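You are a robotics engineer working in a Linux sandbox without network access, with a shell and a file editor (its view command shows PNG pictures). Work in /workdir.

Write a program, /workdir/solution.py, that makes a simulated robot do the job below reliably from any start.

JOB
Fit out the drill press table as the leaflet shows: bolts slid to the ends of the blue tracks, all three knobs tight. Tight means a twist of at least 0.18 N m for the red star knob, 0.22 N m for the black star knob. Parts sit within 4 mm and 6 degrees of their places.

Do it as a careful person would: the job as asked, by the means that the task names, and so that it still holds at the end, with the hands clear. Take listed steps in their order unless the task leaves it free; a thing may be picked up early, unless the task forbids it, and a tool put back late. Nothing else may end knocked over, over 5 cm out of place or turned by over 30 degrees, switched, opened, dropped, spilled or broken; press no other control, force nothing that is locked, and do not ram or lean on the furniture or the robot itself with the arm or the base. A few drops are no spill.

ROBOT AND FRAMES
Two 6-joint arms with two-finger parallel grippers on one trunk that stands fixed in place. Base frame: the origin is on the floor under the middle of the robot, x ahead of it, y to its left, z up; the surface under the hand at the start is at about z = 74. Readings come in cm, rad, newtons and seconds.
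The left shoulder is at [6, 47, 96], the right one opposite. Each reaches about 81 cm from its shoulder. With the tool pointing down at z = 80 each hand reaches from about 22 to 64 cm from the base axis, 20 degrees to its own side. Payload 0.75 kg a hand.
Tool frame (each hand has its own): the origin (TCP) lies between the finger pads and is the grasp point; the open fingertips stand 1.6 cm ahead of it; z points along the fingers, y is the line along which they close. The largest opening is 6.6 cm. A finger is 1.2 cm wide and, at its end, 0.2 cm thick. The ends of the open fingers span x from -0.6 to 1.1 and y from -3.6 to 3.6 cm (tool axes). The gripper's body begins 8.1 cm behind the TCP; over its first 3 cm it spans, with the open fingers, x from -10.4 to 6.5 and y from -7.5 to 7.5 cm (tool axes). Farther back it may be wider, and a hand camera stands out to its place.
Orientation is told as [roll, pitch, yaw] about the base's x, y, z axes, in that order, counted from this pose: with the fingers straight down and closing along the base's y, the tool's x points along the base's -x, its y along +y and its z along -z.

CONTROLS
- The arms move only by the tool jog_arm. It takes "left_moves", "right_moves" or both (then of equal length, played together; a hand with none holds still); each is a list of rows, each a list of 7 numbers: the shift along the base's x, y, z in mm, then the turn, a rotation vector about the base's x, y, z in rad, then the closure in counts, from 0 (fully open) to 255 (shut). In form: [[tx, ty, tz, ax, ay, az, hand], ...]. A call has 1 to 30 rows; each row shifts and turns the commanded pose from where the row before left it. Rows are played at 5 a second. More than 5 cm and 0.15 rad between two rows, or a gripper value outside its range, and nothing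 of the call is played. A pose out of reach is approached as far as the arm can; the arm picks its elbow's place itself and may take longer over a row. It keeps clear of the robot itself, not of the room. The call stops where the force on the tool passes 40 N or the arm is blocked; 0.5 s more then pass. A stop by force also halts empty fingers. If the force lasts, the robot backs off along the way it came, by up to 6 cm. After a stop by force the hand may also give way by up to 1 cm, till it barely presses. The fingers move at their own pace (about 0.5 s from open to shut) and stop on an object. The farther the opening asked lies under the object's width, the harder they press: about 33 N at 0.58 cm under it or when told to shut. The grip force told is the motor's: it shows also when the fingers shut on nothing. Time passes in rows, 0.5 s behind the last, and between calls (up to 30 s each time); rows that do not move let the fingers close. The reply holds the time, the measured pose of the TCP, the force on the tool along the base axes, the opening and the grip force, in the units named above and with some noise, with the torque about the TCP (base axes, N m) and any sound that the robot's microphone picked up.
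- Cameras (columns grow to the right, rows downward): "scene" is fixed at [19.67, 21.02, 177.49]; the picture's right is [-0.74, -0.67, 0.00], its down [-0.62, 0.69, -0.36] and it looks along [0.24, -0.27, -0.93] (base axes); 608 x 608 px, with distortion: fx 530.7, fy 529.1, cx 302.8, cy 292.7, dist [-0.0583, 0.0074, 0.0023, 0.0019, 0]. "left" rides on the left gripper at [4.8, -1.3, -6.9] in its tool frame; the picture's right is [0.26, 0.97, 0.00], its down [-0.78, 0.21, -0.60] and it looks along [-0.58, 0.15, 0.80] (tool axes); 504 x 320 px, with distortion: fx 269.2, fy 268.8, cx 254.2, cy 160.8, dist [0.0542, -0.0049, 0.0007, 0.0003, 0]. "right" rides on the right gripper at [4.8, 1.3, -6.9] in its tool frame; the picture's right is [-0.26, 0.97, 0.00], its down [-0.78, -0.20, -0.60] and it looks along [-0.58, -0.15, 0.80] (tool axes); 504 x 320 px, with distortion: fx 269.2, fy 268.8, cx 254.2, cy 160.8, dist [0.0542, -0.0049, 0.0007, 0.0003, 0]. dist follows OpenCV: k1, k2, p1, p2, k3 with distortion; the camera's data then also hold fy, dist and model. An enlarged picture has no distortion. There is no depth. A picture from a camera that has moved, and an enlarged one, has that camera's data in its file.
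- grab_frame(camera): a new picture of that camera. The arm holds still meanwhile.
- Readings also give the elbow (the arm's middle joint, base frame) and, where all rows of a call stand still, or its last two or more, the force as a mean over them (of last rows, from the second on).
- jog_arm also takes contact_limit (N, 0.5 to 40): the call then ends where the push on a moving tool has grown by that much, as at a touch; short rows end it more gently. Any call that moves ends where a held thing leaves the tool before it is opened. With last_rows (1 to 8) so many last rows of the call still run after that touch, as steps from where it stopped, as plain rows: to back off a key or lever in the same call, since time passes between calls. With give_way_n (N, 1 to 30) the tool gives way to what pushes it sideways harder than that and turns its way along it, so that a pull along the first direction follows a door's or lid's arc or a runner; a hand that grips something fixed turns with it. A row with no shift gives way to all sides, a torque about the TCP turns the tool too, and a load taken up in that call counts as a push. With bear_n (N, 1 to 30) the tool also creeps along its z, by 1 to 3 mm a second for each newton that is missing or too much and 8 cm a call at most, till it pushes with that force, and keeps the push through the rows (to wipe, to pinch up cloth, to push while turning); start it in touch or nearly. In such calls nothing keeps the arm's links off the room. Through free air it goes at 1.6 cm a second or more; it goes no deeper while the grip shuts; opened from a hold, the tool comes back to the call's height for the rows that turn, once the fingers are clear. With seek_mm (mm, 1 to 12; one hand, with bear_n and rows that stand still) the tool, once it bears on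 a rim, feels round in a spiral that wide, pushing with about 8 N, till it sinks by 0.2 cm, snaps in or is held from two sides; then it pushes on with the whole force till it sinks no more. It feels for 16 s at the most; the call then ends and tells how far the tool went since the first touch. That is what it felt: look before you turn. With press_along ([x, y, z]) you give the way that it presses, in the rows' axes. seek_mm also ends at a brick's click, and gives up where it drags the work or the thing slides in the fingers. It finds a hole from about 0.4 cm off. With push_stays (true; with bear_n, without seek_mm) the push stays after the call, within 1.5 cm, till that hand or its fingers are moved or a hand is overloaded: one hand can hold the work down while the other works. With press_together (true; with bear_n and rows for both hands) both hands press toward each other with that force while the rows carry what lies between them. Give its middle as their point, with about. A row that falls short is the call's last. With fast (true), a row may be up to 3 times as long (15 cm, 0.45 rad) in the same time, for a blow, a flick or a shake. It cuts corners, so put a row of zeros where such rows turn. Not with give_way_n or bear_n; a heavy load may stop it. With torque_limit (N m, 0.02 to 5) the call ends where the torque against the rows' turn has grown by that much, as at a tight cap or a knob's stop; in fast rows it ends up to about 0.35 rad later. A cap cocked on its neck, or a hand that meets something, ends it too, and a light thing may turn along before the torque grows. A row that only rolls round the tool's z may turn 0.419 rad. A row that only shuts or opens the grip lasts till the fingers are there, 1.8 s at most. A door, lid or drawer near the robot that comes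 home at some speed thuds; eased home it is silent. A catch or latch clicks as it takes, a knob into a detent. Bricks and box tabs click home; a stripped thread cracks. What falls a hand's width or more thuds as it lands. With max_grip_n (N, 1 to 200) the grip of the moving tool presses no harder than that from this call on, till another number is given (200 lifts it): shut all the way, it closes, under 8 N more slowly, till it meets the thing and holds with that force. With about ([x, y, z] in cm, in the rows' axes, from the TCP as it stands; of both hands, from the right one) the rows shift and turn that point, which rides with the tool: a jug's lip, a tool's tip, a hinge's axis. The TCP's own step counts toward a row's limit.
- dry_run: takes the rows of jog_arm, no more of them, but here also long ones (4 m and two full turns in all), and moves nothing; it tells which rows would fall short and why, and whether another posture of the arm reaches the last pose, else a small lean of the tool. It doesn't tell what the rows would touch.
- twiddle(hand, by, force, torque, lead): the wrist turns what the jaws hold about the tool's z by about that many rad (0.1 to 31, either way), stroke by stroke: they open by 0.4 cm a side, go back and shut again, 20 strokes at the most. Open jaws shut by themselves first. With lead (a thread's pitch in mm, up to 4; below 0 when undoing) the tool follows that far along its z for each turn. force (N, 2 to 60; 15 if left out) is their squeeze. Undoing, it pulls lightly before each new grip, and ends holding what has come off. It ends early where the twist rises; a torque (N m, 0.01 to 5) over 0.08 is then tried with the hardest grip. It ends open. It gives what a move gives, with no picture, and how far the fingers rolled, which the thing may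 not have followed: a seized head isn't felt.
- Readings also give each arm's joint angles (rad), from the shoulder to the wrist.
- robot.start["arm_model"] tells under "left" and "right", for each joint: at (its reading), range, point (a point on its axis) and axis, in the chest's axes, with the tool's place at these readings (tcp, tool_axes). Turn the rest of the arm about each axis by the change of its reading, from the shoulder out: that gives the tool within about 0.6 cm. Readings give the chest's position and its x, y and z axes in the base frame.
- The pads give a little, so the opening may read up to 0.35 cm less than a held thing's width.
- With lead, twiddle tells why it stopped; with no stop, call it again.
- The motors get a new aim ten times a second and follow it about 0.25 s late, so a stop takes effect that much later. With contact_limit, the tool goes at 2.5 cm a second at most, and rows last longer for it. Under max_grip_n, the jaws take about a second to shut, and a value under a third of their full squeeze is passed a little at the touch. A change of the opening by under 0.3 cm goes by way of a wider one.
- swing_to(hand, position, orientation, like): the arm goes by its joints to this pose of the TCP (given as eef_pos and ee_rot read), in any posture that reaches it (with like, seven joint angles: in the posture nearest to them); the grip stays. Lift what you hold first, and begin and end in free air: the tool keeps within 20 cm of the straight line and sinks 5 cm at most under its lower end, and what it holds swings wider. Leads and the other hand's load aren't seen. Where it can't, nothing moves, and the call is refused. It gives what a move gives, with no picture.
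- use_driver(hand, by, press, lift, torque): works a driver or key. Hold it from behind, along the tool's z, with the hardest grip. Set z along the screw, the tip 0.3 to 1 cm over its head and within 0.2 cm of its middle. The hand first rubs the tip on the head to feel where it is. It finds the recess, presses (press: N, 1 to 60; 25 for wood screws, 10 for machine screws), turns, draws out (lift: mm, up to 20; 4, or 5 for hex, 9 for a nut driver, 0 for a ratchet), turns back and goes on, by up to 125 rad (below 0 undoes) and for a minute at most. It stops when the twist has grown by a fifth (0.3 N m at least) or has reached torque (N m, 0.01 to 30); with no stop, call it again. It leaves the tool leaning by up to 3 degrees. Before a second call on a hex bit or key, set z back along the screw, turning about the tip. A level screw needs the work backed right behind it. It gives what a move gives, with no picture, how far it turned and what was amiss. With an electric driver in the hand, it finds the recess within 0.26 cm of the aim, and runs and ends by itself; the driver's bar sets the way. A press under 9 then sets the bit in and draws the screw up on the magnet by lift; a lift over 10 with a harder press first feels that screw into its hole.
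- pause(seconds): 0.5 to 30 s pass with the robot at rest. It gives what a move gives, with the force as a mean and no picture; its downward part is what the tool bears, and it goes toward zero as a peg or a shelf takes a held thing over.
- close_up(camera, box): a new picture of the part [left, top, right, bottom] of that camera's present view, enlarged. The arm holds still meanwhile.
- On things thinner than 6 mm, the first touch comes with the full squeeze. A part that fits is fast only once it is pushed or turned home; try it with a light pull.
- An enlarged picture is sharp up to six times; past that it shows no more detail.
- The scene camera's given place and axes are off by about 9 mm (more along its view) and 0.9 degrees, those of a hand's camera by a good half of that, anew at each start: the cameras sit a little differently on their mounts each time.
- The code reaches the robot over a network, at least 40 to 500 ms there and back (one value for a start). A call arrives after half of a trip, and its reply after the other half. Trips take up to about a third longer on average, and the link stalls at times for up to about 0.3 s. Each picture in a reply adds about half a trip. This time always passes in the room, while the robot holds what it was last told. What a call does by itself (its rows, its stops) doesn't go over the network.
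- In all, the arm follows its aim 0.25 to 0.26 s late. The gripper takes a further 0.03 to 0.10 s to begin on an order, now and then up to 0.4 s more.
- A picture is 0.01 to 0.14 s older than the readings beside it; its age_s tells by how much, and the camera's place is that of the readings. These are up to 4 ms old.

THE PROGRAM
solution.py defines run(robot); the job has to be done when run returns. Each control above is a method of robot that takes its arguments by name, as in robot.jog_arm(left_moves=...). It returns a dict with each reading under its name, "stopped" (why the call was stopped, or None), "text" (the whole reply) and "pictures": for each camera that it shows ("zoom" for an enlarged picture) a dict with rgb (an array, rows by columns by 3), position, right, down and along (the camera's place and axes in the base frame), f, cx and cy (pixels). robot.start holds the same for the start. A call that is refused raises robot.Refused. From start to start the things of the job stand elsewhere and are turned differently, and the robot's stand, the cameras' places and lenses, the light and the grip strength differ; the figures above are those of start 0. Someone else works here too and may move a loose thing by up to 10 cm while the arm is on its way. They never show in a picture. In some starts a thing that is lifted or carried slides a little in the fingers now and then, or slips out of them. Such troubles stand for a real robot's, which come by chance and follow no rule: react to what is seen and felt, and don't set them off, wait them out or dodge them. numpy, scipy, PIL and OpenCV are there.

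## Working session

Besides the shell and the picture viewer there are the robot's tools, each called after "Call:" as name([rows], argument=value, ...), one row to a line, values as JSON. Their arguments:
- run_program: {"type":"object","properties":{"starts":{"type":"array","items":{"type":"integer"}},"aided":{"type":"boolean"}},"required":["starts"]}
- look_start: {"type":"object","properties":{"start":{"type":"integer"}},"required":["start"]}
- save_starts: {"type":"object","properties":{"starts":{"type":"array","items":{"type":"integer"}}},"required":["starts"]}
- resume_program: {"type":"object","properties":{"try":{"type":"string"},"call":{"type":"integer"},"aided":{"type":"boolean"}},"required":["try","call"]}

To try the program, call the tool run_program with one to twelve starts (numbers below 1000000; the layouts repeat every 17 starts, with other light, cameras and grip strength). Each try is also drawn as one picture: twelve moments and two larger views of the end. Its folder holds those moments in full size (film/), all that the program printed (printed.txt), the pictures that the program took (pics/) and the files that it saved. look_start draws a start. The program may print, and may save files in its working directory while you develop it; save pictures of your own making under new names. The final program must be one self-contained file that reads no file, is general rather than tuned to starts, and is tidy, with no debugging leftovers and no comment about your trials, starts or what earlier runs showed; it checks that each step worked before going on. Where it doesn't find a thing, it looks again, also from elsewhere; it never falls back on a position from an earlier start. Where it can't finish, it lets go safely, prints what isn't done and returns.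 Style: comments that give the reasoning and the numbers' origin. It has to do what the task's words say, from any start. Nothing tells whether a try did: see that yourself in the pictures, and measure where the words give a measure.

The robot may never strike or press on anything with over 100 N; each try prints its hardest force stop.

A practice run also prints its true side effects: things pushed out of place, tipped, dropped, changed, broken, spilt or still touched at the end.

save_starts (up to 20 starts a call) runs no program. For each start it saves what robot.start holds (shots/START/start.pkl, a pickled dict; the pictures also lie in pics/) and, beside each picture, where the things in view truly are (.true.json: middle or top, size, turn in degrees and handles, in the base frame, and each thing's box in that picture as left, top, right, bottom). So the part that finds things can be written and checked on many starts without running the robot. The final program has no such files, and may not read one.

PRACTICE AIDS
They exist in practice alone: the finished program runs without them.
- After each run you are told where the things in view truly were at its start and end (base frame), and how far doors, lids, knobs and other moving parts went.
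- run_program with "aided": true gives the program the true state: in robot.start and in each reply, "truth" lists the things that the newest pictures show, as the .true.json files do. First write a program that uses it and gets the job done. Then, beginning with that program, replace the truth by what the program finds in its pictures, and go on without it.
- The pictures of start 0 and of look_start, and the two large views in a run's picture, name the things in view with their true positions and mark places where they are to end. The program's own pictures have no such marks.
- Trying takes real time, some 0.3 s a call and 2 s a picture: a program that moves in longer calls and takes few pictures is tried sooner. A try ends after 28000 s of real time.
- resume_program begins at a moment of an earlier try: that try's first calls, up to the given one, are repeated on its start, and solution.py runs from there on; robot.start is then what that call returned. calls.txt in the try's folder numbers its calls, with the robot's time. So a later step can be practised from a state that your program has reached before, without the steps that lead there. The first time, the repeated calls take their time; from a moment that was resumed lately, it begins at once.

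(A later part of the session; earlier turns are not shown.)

View /workdir/tmp/a.png

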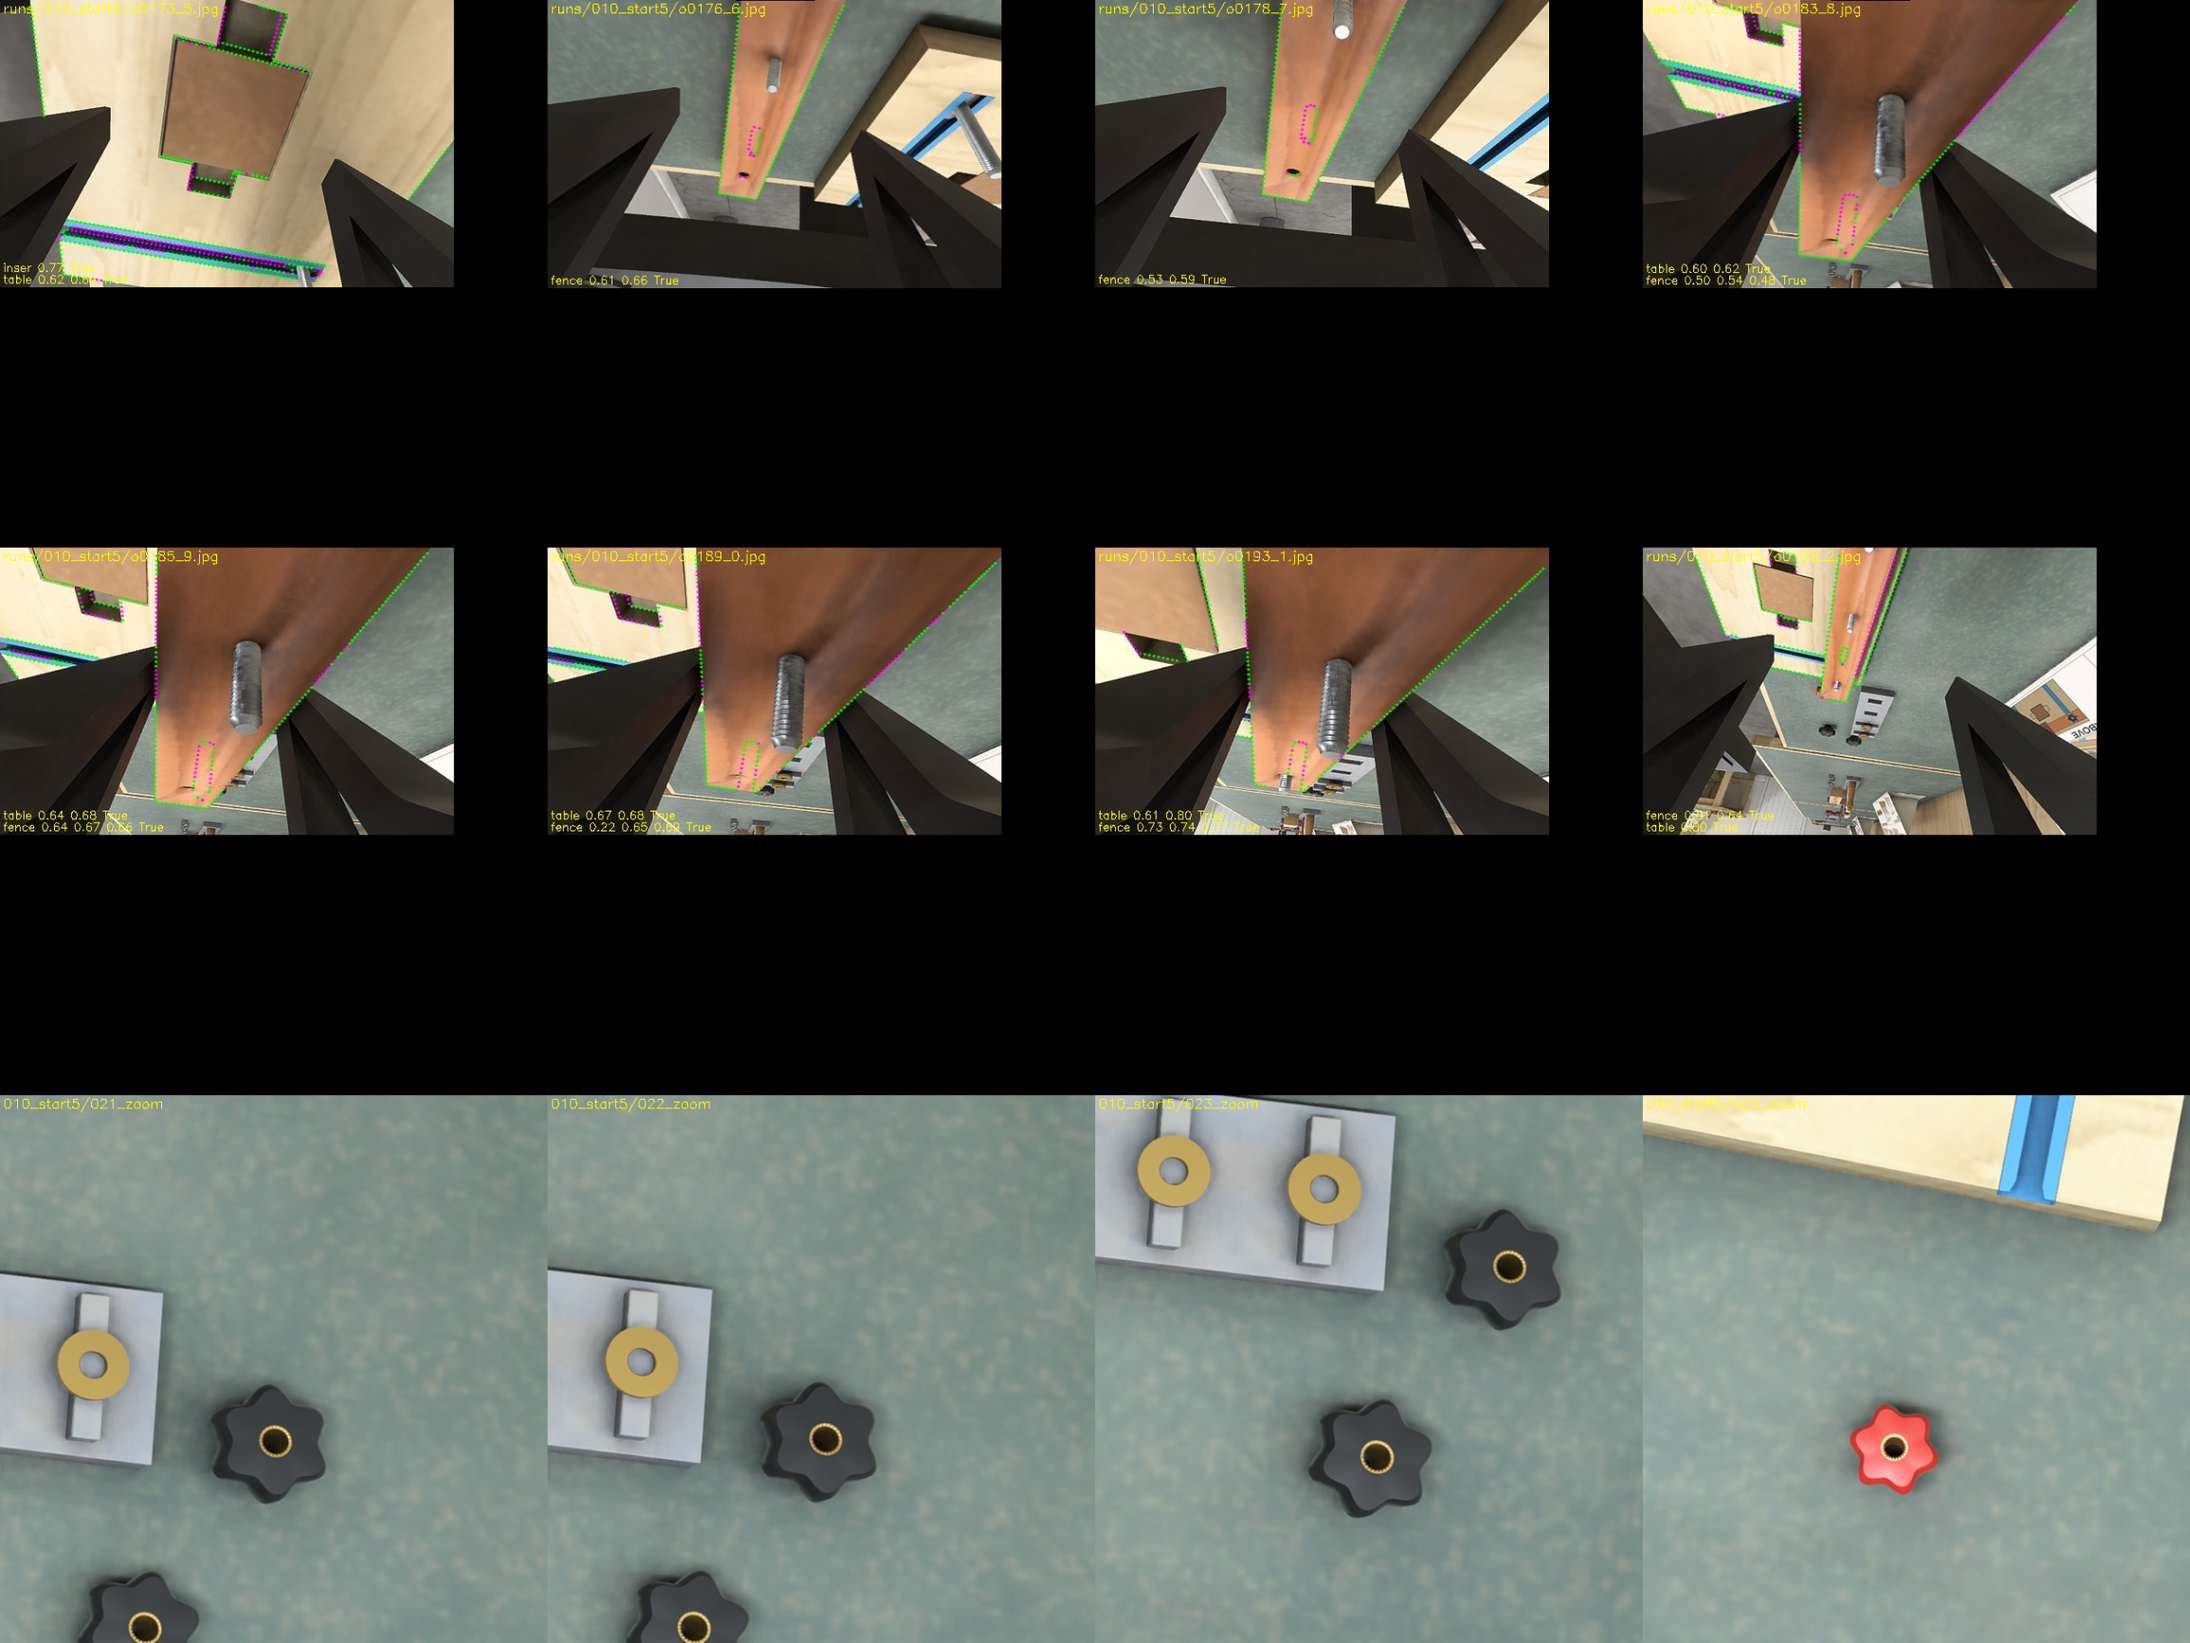

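```bash
cd /workdir; cat build.sh; wc -l src/*.py tmp/*.py; ls runs
```

```text
#!/bin/bash
# ./build.sh            final program
# ./build.sh dev [main] development build (log, overlays, watchdog), optionally with another run()
cd /workdir
cat src/[a-z]_*.py > solution.py
if [ "$1" = dev ]; then cat src/dev.py $2 >> solution.py; echo 'run = guarded(run)' >> solution.py; fi
cat src/[a-z]_*.py > tmp/lib.py
python3 -m py_compile solution.py
   120 src/a_base.py
   154 src/b_solid.py
   119 src/c_parts.py
   207 src/d_edges.py
   149 src/dev.py
   157 src/e_belief.py
    65 src/exp6.py
    22 src/exp7.py
    25 src/exp8.py
    34 src/exp9.py
   283 src/f_arm.py
    79 src/g_search.py
   183 src/h_cell.py
   205 src/i_handle.py
   131 src/j_plan.py
   227 src/k_job.py
    11 tmp/an1.py
    18 tmp/an10.py
     8 tmp/an2.py
    27 tmp/an3.py
     9 tmp/an4.py
    22 tmp/an5.py
    30 tmp/an6.py
    19 tmp/an7.py
    34 tmp/an8.py
    23 tmp/an9.py
    16 tmp/det.py
    22 tmp/diag.py
     4 tmp/ed.py
    15 tmp/fing.py
    23 tmp/fing2.py
    33 tmp/fing3.py
    38 tmp/fit.py
    27 tmp/kin.py
    16 tmp/knob.py
    19 tmp/knob2.py
    21 tmp/lay.py
    14 tmp/leaf.py
  1865 tmp/lib.py
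    35 tmp/main.py
    45 tmp/mock.py
    25 tmp/mockrun.py
    14 tmp/mont.py
    21 tmp/moves.py
    13 tmp/off.py
    33 tmp/parts.py
    21 tmp/parts2.py
     6 tmp/parts3.py
    27 tmp/plan.py
     9 tmp/plat.py
    15 tmp/rect.py
    21 tmp/redo.py
    28 tmp/replay.py
    10 tmp/t.py
    21 tmp/vis0.py
    92 tmp/vis1.py
  4910 total
002_start0
003_start0
004_start7
005_start24
005_start5
005_start7
006_start7
007_start7
008_start1
008_start15
008_start2
008_start7
008_start9
009_start1
009_start5
009_start7
009_start9
010_start1
010_start2
010_start5
010_start7
010_start9
011_start1
```

```bash
cd /workdir; cat src/a_base.py src/c_parts.py
```

```text
"""Fit out the drill press table: bolts, insert, fence, washers, knobs, stop block.

The arms are soft and read some degrees off, while the fits leave about a
millimetre. So nothing is placed by the readings alone:
- Every part has a model of solids. Its edges are matched to the pictures, and
  one Kalman filter holds the parts' poses, the joints' offsets and the
  cameras' mounts.
- The joints stick. Fine moves are made in joint space, with the command led
  ahead by the friction that each joint has just shown.
- The table is first slid to a place where the hands reach all of its seats.

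Lengths are in cm and angles in rad. A pose is a 4 x 4 matrix.
"""
import functools
import itertools

import cv2
import numpy as np
from scipy import ndimage
from scipy.spatial import ConvexHull, cKDTree
from scipy.spatial.transform import Rotation

BENCH = 74.0  # height of the bench top, from the task
UP = np.array([0.0, 0.0, 1.0])
DOWN = np.diag([-1.0, 1.0, -1.0])  # the tool's axes at zero roll, pitch and yaw


class Failed(Exception):
    """A step did not work; the message says what was found."""


class Lost(Failed):
    """A thing is not where it was thought to be."""

    def __init__(self, thing):
        super().__init__(f"the {thing.name} is not where it was")
        self.thing = thing


# ---------------------------------------------------------------- poses

def norm(v):
    return np.linalg.norm(v, axis=-1)


def unit(v):
    return np.asarray(v, float) / (norm(v)[..., None] + 1e-12)


def wrap(angle, period=2 * np.pi):
    return (angle + period / 2) % period - period / 2


def turn(vector):
    return cv2.Rodrigues(np.asarray(vector, float))[0]


def turn_of(matrix):
    return Rotation.from_matrix(matrix).as_rotvec()


def pose(axes=np.eye(3), place=(0, 0, 0)):
    result = np.eye(4)
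    result[:3, :3], result[:3, 3] = axes, place
    return result


def shift(x=0.0, y=0.0, z=0.0):
    return pose(place=(x, y, z))


def level(x, y, z, yaw):
    return pose(turn(UP * yaw), (x, y, z))


def spread_over(T, shifts):
    """Copies of a pose, moved in the room by each of the shifts."""
    result = np.tile(T, (len(shifts), 1, 1))
    result[:, :3, 3] += shifts
    return result


def grid(xs, ys):
    """Level points, one for each pair of an x and a y."""
    return np.stack(np.meshgrid(xs, ys, [0.0], indexing="ij"), -1)[:, :, 0]


def inset(points, outline):
    """How far each point lies inside a convex outline that runs counterclockwise."""
    inward = unit(np.cross(UP, np.roll(outline, -1, 0) - outline))
    return (points @ inward.T - (outline * inward).sum(1)).min(-1)


def yaw_of(T):
    return np.arctan2(T[1, 0], T[0, 0])


def inv(T):
    return pose(T[:3, :3].T, -T[:3, :3].T @ T[:3, 3])


def apply(T, points):
    return np.asarray(points, float) @ T[:3, :3].T + T[:3, 3]


def step(six):
    """The small motion (shift, rotation vector) as a pose."""
    return pose(turn(six[3:]), six[:3])


def step_of(T):
    return np.r_[T[:3, 3], turn_of(T[:3, :3])]


def squared(columns):
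    """The rotation nearest to three rounded axes."""
    u, _, v = np.linalg.svd(np.array(columns, float).T)
    return u @ v


# ---------------------------------------------------------------- parts
# Sizes are measured in enlarged pictures and in the leaflet's view from above.
# Each part's origin is the middle of its foot. The table's x runs along the
# fence, and its y along the tracks, from their mouths to their ends.

SKIN = 0.002  # lets a cut or an inlay break the surface that it lies in
TABLE_TOP = 2.4
TRACK_X, TRACK_MOUTH, TRACK_END = 9.5, -9.5, 7.44
CHANNEL_FLOOR, CHANNEL_ROOF = TABLE_TOP - 0.82, TABLE_TOP - 0.28
POCKET_Y, POCKET_WIDTH, POCKET_FLOOR = -1.2, 5.74, 1.0
BOLT_LENGTH, HEAD_LENGTH, HEAD_HEIGHT = 5.4, 2.4, 0.35
FENCE_Y = TRACK_END - HEAD_LENGTH / 2  # where the bolts stand when they are home
FENCE_TOP, STUD_X, STUD_TOP = 3.6, 2.5, 5.6
BLOCK_ROOF, BLOCK_TOP = 2.62, 3.8
WASHER_TOP, KNOB_TOP = 0.25, 2.2
BOARD_TOP, BOLT_SEAT, RIB_TOP = 1.4, 0.5, 2.2


def table_shape():
    top, at = TABLE_TOP, (0, POCKET_Y)
    solids = [block(28, 19, 0, top, "birch")]
    for length, width in ((POCKET_WIDTH, POCKET_WIDTH), (9.36, 2.36)):
        # The rim's 1 mm chamfer is as bright as the top; the edge shows below it.
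        solids += [block(length, width, POCKET_FLOOR, top - 0.1, "pocket", at, cut=True),
                   block(length, width, top - 0.1 - SKIN, top + SKIN, "birch", at, cut=True,
                         sharp=False, top=at + rectangle(-0.5, 0.5, -0.5, 0.5)
                         * (length + 0.2, width + 0.2))]
    for x in (-TRACK_X, TRACK_X):
        def strip(half, out, end=TRACK_END):
            return rectangle(x - half, x + half, TRACK_MOUTH - out, end)
        flare = strip(0.6, 2 * SKIN, TRACK_MOUTH + 0.45)
        flare[2:, 0] = x + 0.43, x - 0.43
        solids += [Prism(strip(0.955, SKIN), top - 0.95, top + SKIN, "blue"),
                   Prism(strip(0.87, 2 * SKIN), CHANNEL_FLOOR, CHANNEL_ROOF, "slot", cut=True),
                   Prism(strip(0.435, 2 * SKIN), CHANNEL_ROOF - SKIN, top + 2 * SKIN, "slot",
                         cut=True),
                   Prism(flare, CHANNEL_ROOF - SKIN, top + 2 * SKIN, "slot", cut=True)]
    return Shape(solids)


def octagon(radius):
    angles = np.arange(8) * np.pi / 4
    return radius * np.c_[np.cos(angles), np.sin(angles)]


def rod(radius, z0, z1, at=(0, 0)):
    """A threaded rod with a chamfered, flat end."""
    return [Round(radius, z0, z1 - 0.18, "mirror", at),
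            Prism(at + octagon(radius), z1 - 0.18, z1 - SKIN, "mirror",
                  top=at + octagon(radius - 0.1), sharp=False),
            Round(radius - 0.1, z1 - SKIN, z1, "steel", at)]


def bolt_shape():
    nose = [(0.65, 0.75), (0.25, HEAD_LENGTH / 2), (-0.25, HEAD_LENGTH / 2), (-0.65, 0.75)]
    head = np.r_[nose, -np.array(nose)]
    return Shape([Prism(head, 0, HEAD_HEIGHT - SKIN, "mirror"),
                  Prism(head, HEAD_HEIGHT - SKIN, HEAD_HEIGHT, "steel"),
                  *rod(0.395, HEAD_HEIGHT, BOLT_LENGTH)], np.pi)


def fence_shape():
    solids = [block(28, 4, 0, FENCE_TOP, "cherry"),
              block(27.2, 2 * SKIN, 2.04, 3.26, "scale", (0, -2)),
              *rod(0.29, FENCE_TOP, STUD_TOP, (STUD_X, 0))]
    sunk = FENCE_TOP - 0.18
    for at in ((-TRACK_X, 0), (TRACK_X, 0)):  # the holes are countersunk
        solids += [Prism(at + octagon(0.5), sunk - SKIN, FENCE_TOP + SKIN, "cherry",
                         top=at + octagon(0.75), cut=True, sharp=False),
                   Round(0.455, -SKIN, sunk, "bore", at, cut=True)]
    return Shape(solids)


def knob_shape(radius, hub, ring, colour):
    """A star of six barrel-shaped lobes on a hub, with a brass thread that shows on top."""
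    solids = [Round(0.76 * radius, 1.0, KNOB_TOP, colour, sharp=False),
              Round(hub, 0, 1.0, colour),
              Round(ring, 0, KNOB_TOP + SKIN, "gold"),
              Round(0.81 * ring, -SKIN, KNOB_TOP + 2 * SKIN, "thread", cut=True)]
    for a in np.arange(6) * np.pi / 3:
        solids.append(Round(radius / 4, 1.15, 1.87, colour,
                            0.75 * radius * np.array([np.cos(a), np.sin(a)])))
    return Shape(solids, np.pi / 3)


TABLE, BOLT, FENCE = table_shape(), bolt_shape(), fence_shape()
BLACK_KNOB, RED_KNOB = knob_shape(2.0, 0.92, 0.543, "black"), knob_shape(1.5, 0.8, 0.44, "red")
INSERT = Shape([block(5.6, 5.6, 0, TABLE_TOP - POCKET_FLOOR, "fibre")], np.pi / 2)
WASHER = Shape([Round(1.2, 0, WASHER_TOP, "brass"),
                Round(0.47, -SKIN, WASHER_TOP + SKIN, "brass", cut=True)], np.pi / 12)
STOP_BLOCK = Shape([block(3.6, 6.4, 0, BLOCK_TOP, "walnut"),
                    block(3.6 + SKIN, 4.2, -SKIN, BLOCK_ROOF, "walnut", cut=True),
                    Round(0.365, BLOCK_ROOF - SKIN, BLOCK_TOP + SKIN, "bore", cut=True)], np.pi)
BOLT_PLACES, WASHER_PLACES = (-7.5, -2.5), (2.5, 7.5)  # along the hardware board
BOARD = Shape([block(20, 6, 0, BOARD_TOP, "grey")]
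              + [block(1.52, 2.62, BOLT_SEAT, BOARD_TOP + SKIN, "recess", (x, 0), cut=True)
                 for x in BOLT_PLACES]
              + [block(0.96, 5.0, BOARD_TOP, RIB_TOP, "grey", (x, 0)) for x in WASHER_PLACES])
LEAFLET = Shape([Prism(rectangle(-21, 21, -0.1, 0.1), 0, 26.5, "paper",  # A3, leaning back
                       top=rectangle(-21, 21, 13.3, 13.5))])

TIP = 1.6  # the fingertips' lead on the TCP, from the task


@functools.lru_cache(64)
def jaws_shape(gap):
    """Both fingers in the tool's axes: wedges, as fitted to their outline at three openings."""
    def section(z, side):
        back = TIP - z
        return rectangle(-0.05 - 0.348 * back, 0.94 + 0.203 * back,
                         side * (gap / 2 + 0.094 * back), side * (gap / 2 + 0.145 + 0.426 * back))
    return Shape([Prism(section(z0, side), z0, z1, "finger", top=section(z1, side), sharp=z1 > 0)
                  for z0, z1 in ((-1.5, TIP), (-6, -1.5)) for side in (-1, 1)])


# The gripper's body, as the task gives it, and the camera on its side.
HAND = [Prism(rectangle(-10.4, 6.5, -7.5, 7.5), -22, -8.1, "finger"),
        Prism(rectangle(2.8, 7.0, -3.5, 3.5), -8.1, -6.0, "finger")]
```

```bash
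cd /workdir; cat src/f_arm.py
```

```text
# ---------------------------------------------------------------- arms

JOINTS = [0, 1, 3, 4, 5, 6]  # the readings' third joint is a fixed one
TICK = 2 * np.pi / 4096  # the step in which the joint readings change
OPENING = 6.6
# How far a joint's command must lead before the joint follows, and how far
# gravity offsets that band, as measured in small steps back and forth.
FRICTION = np.array([1.5, 20, 4, 2, 2, 2]) * 1e-3
SAG = np.array([0, -21, -7, 0, 0, 0]) * 1e-3
# The wrist stays this far inside its full reach. At half of that, the elbow's
# friction alone reads as the 40 N that stop the arm.
STRETCH = 1.4


class Chain:
    """The arm's nominal kinematics, from the model that the robot gives."""

    def __init__(self, model, chest):
        self.at = np.array(model["at"])[JOINTS]
        self.points = apply(chest, np.array(model["point"])[JOINTS])
        self.axes = unit(np.array(model["axis"])[JOINTS] @ chest[:3, :3].T)
        self.tool = chest @ pose(squared(model["tool_axes"]), model["tcp"])
        self.shoulder, elbow, wrist = self.points[[1, 2, 4]]
        self.upper, self.fore = norm(elbow - self.shoulder), norm(wrist - elbow)
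        self.hand = norm(self.tool[:3, 3] - wrist)
        self.zero = self.at[:3] - self.reach_out(wrist)
        self.fore_sign = np.sign(self.axes[3] @ (wrist - elbow))

    def forward(self, q):
        """The tool's pose, and its Jacobian in the base's axes."""
        T, axes, points = np.eye(4), np.zeros((6, 3)), np.zeros((6, 3))
        for i, (axis, point) in enumerate(zip(self.axes, self.points)):
            axes[i], points[i] = T[:3, :3] @ axis, apply(T, point)
            R = turn(axis * (q[i] - self.at[i]))
            T = T @ pose(R, point - R @ point)
        T = T @ self.tool
        return T, np.c_[np.cross(axes, T[:3, 3] - points), axes].T

    def reach_out(self, wrist):
        """Waist, shoulder and elbow for a wrist point, by the law of cosines."""
        d = wrist - self.shoulder
        out, far = norm(d[:2]), norm(d)
        upper = np.arctan2(d[2], out) + np.arccos(np.clip(
            (self.upper ** 2 + far ** 2 - self.fore ** 2) / (2 * self.upper * far), -1, 1))
        fore = np.arctan2(d[2] - self.upper * np.sin(upper), out - self.upper * np.cos(upper))
        return np.array([np.arctan2(d[1], d[0]) * self.axes[0, 2], -upper, upper - fore])

    def spare(self, T):
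        """How much farther out the wrist could go, for each of the tool poses T."""
        wrist = T[..., :3, 3] - self.hand * T[..., :3, 2]
        return self.upper + self.fore - norm(wrist - self.shoulder)

    def strain(self, T, margin=0.0):
        """A cost for each tool pose: for lean, stretch and twist; endless where out of reach."""
        along, spare = T[..., :3, 2], self.spare(T)
        out = T[..., :3, 3] - self.hand * along - self.shoulder
        far, out = norm(out), unit(out)
        side = unit(np.cross(UP, out))
        drop = np.arccos(np.clip((self.fore ** 2 + far ** 2 - self.upper ** 2)
                                 / (2 * self.fore * far), -1, 1))[..., None]
        fore = out * np.cos(drop) - np.cross(out, side) * np.sin(drop)
        bend = np.arccos(np.clip((fore * along).sum(-1), -1, 1))
        roll = np.arctan2((along * side).sum(-1), (along * np.cross(side, fore)).sum(-1))
        # The cosine of the last joint's angle: 1 with the camera on the shoulder's side.
        facing = (T[..., :3, 1] * unit(np.cross(fore, along))).sum(-1)
        cost = (6 * (1 + along[..., 2]) + 0.12 * np.maximum(0, 3 + margin - spare)
                + 0.1 * (1 - facing) ** 2 + 0.1 * roll ** 2 + np.maximum(0, 0.7 - bend))
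        # The wrist is singular with the tool along the forearm; the rest are the joints' ends.
        return np.where((spare > STRETCH + margin) & (far > 20) & (bend > 0.35) & (bend < 2.0)
                        & (abs(roll) < 1.8) & (facing > 0.03 * margin - 0.965), cost, np.inf)

    def inverse(self, T):
        along = T[:3, 2]
        q = np.r_[self.zero + self.reach_out(T[:3, 3] - self.hand * along), 0, 0, 0]
        fore, pitch = self.forward(q)[1][3:, 3:5].T
        fore = fore * self.fore_sign
        q[3] = self.fore_sign * np.arctan2(along @ pitch, along @ np.cross(pitch, fore))
        q[4] = np.arccos(along @ fore)
        now, J = self.forward(q)
        q[5] = turn_of(T[:3, :3] @ now[:3, :3].T) @ J[3:, 5]
        for _ in range(2):  # Newton steps take out the rounding in the model
            now, J = self.forward(q)
            miss = np.r_[T[:3, 3] - now[:3, 3], turn_of(T[:3, :3] @ now[:3, :3].T)]
            q += np.clip(np.linalg.lstsq(J, miss, rcond=None)[0], -0.05, 0.05)
        return q


class Arm(Frame):
    """One arm. As a frame it is the tool's true pose: the readings, corrected."""

    # What the offsets leave unexplained; it changes over some 10 cm of travel.
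    UNEXPLAINED = np.array([0.05, 0.05, 0.04, 0.0015, 0.0015, 0.0015])

    def __init__(self, robot, belief, side):
        super().__init__(belief, spread=self.UNEXPLAINED)
        self.robot, self.side, start = robot, side, robot.start
        self.chain = Chain(start["arm_model"][side],
                           pose(squared(start["chest axes"]), start["chest position"]))
        # The task's "some millimetres and 2 to 6 degrees" lie mostly in the wrist.
        self.offsets = belief.add([0.015, 0.012, 0.015, 0.05, 0.05, 0.05])
        self.footing = belief.add([0.2, 0.2, 0.2, 0.004, 0.004, 0.0])
        self.q = np.array(start[side + "_joint angles"])[JOINTS]
        self.held, self.closure, self.parked = None, 0, None  # None: it has not yet moved
        self.jaws = Thing(belief, "fingers", jaws_shape(OPENING))
        self.jaws.put(np.eye(4), np.zeros(6), self)
        self.note(start)
        self.command = self.q
        self.lead = SAG + np.array([-FRICTION, FRICTION])  # when going back, forth
        self.way = np.zeros(6)
        self.view = Picture(start["pictures"][side], None)
        self.mount = inv(self.chain.forward(self.q)[0]) @ self.view.read
        self.camera = Frame(belief, self.mount, [0.38, 0.3, 0.6, 0.005, 0.005, 0.005], self)

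    # ---- where it is

    def slots(self):
        return np.r_[self.own, self.offsets, self.footing]

    def stand(self, x):
        return shift(*self.chain.shoulder) @ step(x[self.footing]) @ shift(*-self.chain.shoulder)

    def pose(self, x=None, q=None):
        x, q = self.belief.x if x is None else x, self.q if q is None else q
        return self.stand(x) @ self.chain.forward(q + x[self.offsets])[0] @ self.local(x)

    def joints_for(self, T):
        """The readings at which the tool truly is at T."""
        x = self.belief.x
        return self.chain.inverse(inv(self.stand(x)) @ T @ inv(self.local())) - x[self.offsets]

    def drawn_in(self, T, spare=0.7 * STRETCH):
        """T, moved towards the shoulder as far as it takes to be in reach."""
        inward = unit((self.chain.shoulder - T[:3, 3]) * (1, 1, 0))
        tried = spread_over(T, np.outer(np.arange(0, 30, 0.2), inward))
        return tried[(self.chain.spare(tried) > spare).argmax()]

    def moved_to(self, read):
        q = self.chain.inverse(read)
        change, self.q = abs(q - self.q), q
        kept = np.exp(-(change @ [6, 6, 3, 2, 2, 2]))
        T, J = self.chain.forward(q)
        J = np.r_[T[:3, :3].T @ J[:3], T[:3, :3].T @ J[3:]]
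        rounding = J * np.where(change > TICK / 2, TICK / 3, TICK / 8)
        self.belief.fade(self.own, kept, (1 - kept ** 2) * np.diag(self.UNEXPLAINED ** 2)
                         + rounding @ rounding.T)

    def note(self, reply):
        self.reply, self.gap = reply, reply[self.side + "_finger_gap"]
        self.moved_to(pose(Rotation.from_euler("xyz", reply[self.side + "_ee_rot"]).as_matrix()
                           @ DOWN, reply[self.side + "_eef_pos"]))
        self.jaws.shape = jaws_shape(round(self.gap, 2))

    def picture(self, point=None, size=None):
        """A new picture; with a point, an enlargement of size cm around it."""
        if point is None:
            data = self.robot.grab_frame(camera=self.side)["pictures"][self.side]
        else:
            data = enlarge(self.robot, self.side, self.view,
                           apply(inv(self.camera.pose()), point), size)
        picture = Picture(data, self.camera)
        self.moved_to(picture.read @ inv(self.mount))
        picture.cover([self.jaws])
        return picture

    # ---- how it moves

    def play(self, commands, **options):
        """Send joint commands, one to a row. False if the robot cut them short."""
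        poses = [self.chain.forward(q)[0] for q in [self.command, *commands]]
        rows = [[*(10 * (b[:3, 3] - a[:3, 3])).tolist(),
                 *turn_of(b[:3, :3] @ a[:3, :3].T).tolist(), self.closure]
                for a, b in zip(poses, poses[1:])]
        for i in range(0, len(rows), 30):
            self.note(self.robot.jog_arm(**{self.side + "_moves": rows[i:i + 30]}, **options))
            stopped, self.command = self.reply["stopped"], commands[:i + 30][-1]
            if stopped:  # the robot then takes the pose that it reads as its command
                self.command, self.way = self.q, np.zeros(6)
            if self.held and self.gap < 0.3 * self.held.width:
                part, self.held = self.held, None
                part.put(part.pose(), np.zeros(6))
                raise Lost(part)
            if stopped:
                return False
        return True

    def swing(self, q):
        """Go to these readings by the robot's own way, which also sets its command anew."""
        T = self.chain.forward(q)[0]
        self.note(self.robot.swing_to(
            hand=self.side, position=T[:3, 3].tolist(), like=np.insert(q, 2, 0).tolist(),
            orientation=Rotation.from_matrix(T[:3, :3] @ DOWN).as_euler("xyz").tolist()))
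        self.command, self.way = self.q if self.reply["stopped"] else q, np.zeros(6)

    def between(self, a, b, stride):
        """Joint commands from a to b, within jog_arm's limits of 5 cm and 0.15 rad."""
        poses = [self.chain.forward(q)[0] for q in np.linspace(a, b, 9)]
        size = np.array([step_of(inv(s) @ t) for s, t in zip(poses, poses[1:])])
        count = 8 * max(norm(size[:, :3]).max() / stride, norm(size[:, 3:]).max() / 0.135)
        return list(np.linspace(a, b, int(count) + 2)[1:])

    def follow(self, goals, stride=4.0, **options):
        """Go through these readings, each joint's command leading it by its friction."""
        commands, here, lead = [self.command], self.q, self.command - self.q
        for goal in goals:
            self.way = np.sign(goal - here) * (abs(goal - here) > 0.5 * TICK)
            before, lead = lead, np.choose(self.way.astype(int) + 1,
                                           [self.lead[0], lead, self.lead[1]])
            if abs(lead - before).max() > 0.015 and abs(goal - here).max() < 0.2:
                commands += self.between(commands[-1], here + lead, 4.5)  # take up the slack
            commands += self.between(commands[-1], goal + lead, stride)
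            here = goal
        return self.play(commands[1:] + commands[-1:], **options)  # and a row to come to rest

    def learn(self):
        """Draw the lead of the joints that were to move towards the lag that they show."""
        lag = np.clip(self.command - self.q, SAG - FRICTION - 0.02, SAG + FRICTION + 0.02)
        for joint in np.flatnonzero(self.way):
            side = int(self.way[joint] > 0)
            change = lag[joint] - self.lead[side, joint]
            self.lead[side, joint] += 0.6 * change
            self.lead[1 - side, joint] += 0.2 * change
        self.lead = 0.97 * self.lead + 0.03 * (SAG + np.array([-FRICTION, FRICTION]))

    def miss(self, T, point):
        """How far a point of the tool has still to go, and the tool to turn, to get to T."""
        now = self.pose()
        return np.r_[apply(T, point) - apply(now, point), turn_of(T[:3, :3] @ now[:3, :3].T)]

    def settle(self, T, point=(0, 0, TIP), tolerance=0.1, tries=10):
        """Bring a point of the tool to its place at T, by the readings.

        The joints move in jumps of up to a millimetre and a half. So those that
        are nearly right stay, and the others make up for them. The tolerance is
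        one length, or one for each axis of the room.
        """
        allowed = np.r_[np.broadcast_to(tolerance, 3), [0.008 + 0.05 * np.min(tolerance)] * 3]
        for _ in range(tries):
            miss = self.miss(T, point)
            if (abs(miss) < allowed).all():
                break
            change = self.joints_for(T) - self.q
            if norm(miss[:3]) < 0.5:
                now, J = self.chain.forward(self.q + self.belief.x[self.offsets])
                J[:3] += np.cross(J[3:].T, now[:3, :3] @ point).T
                A, moving = J / allowed[:, None], np.ones(6, bool)
                for _ in range(3):
                    B = A * moving
                    change = np.linalg.solve(B.T @ B + 2e3 * np.eye(6), B.T @ (miss / allowed))
                    moving &= abs(change) > TICK * np.array([0.5, 0.5, 0.8, 1.5, 1, 2])
                change *= moving
            if not change.any() or not self.follow([self.q + change], 1.5):
                break
            self.learn()
        return bool((abs(self.miss(T, point)) < allowed).all())

    def line(self, T, start=None, pitch=2.0):
        """Readings along the straight way to T, every pitch cm."""
        start = self.pose() if start is None else start
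        move, swing = T[:3, 3] - start[:3, 3], turn_of(T[:3, :3] @ start[:3, :3].T)
        count = int(max(norm(move) / pitch, norm(swing) / 0.1)) + 1
        return [self.joints_for(self.drawn_in(
                    pose(turn(swing * s) @ start[:3, :3], start[:3, 3] + move * s)))
                for s in np.arange(1, count + 1) / count]

    def grip(self, gap, force=200):
        """Open or shut to this gap; the fingers stop on what is between them."""
        self.closure = float(np.clip(255 * (1 - gap / OPENING), 0, 255))
        self.play([self.command] * 4, max_grip_n=force)


def pointing(place, heading, tilt):
    """A tool pose that leans by tilt about its closing axis, pointing out along heading."""
    return pose(turn(UP * heading) @ turn([0, -tilt, 0]) @ DOWN, place)


def enlarge(robot, name, view, point, size):
    """A close-up, size cm high, of a point in the camera's axes; sharp up to six times."""
    half = view.size / 2 * np.clip(size * view.f[1] / point[2] / view.size[1], 1 / 6, 1)
    middle = np.clip(view.project(point), half, view.size - half)
    box = np.rint(np.r_[middle - half, middle + half]).astype(int).tolist()
    return robot.close_up(camera=name, box=box)["pictures"]["zoom"]
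```

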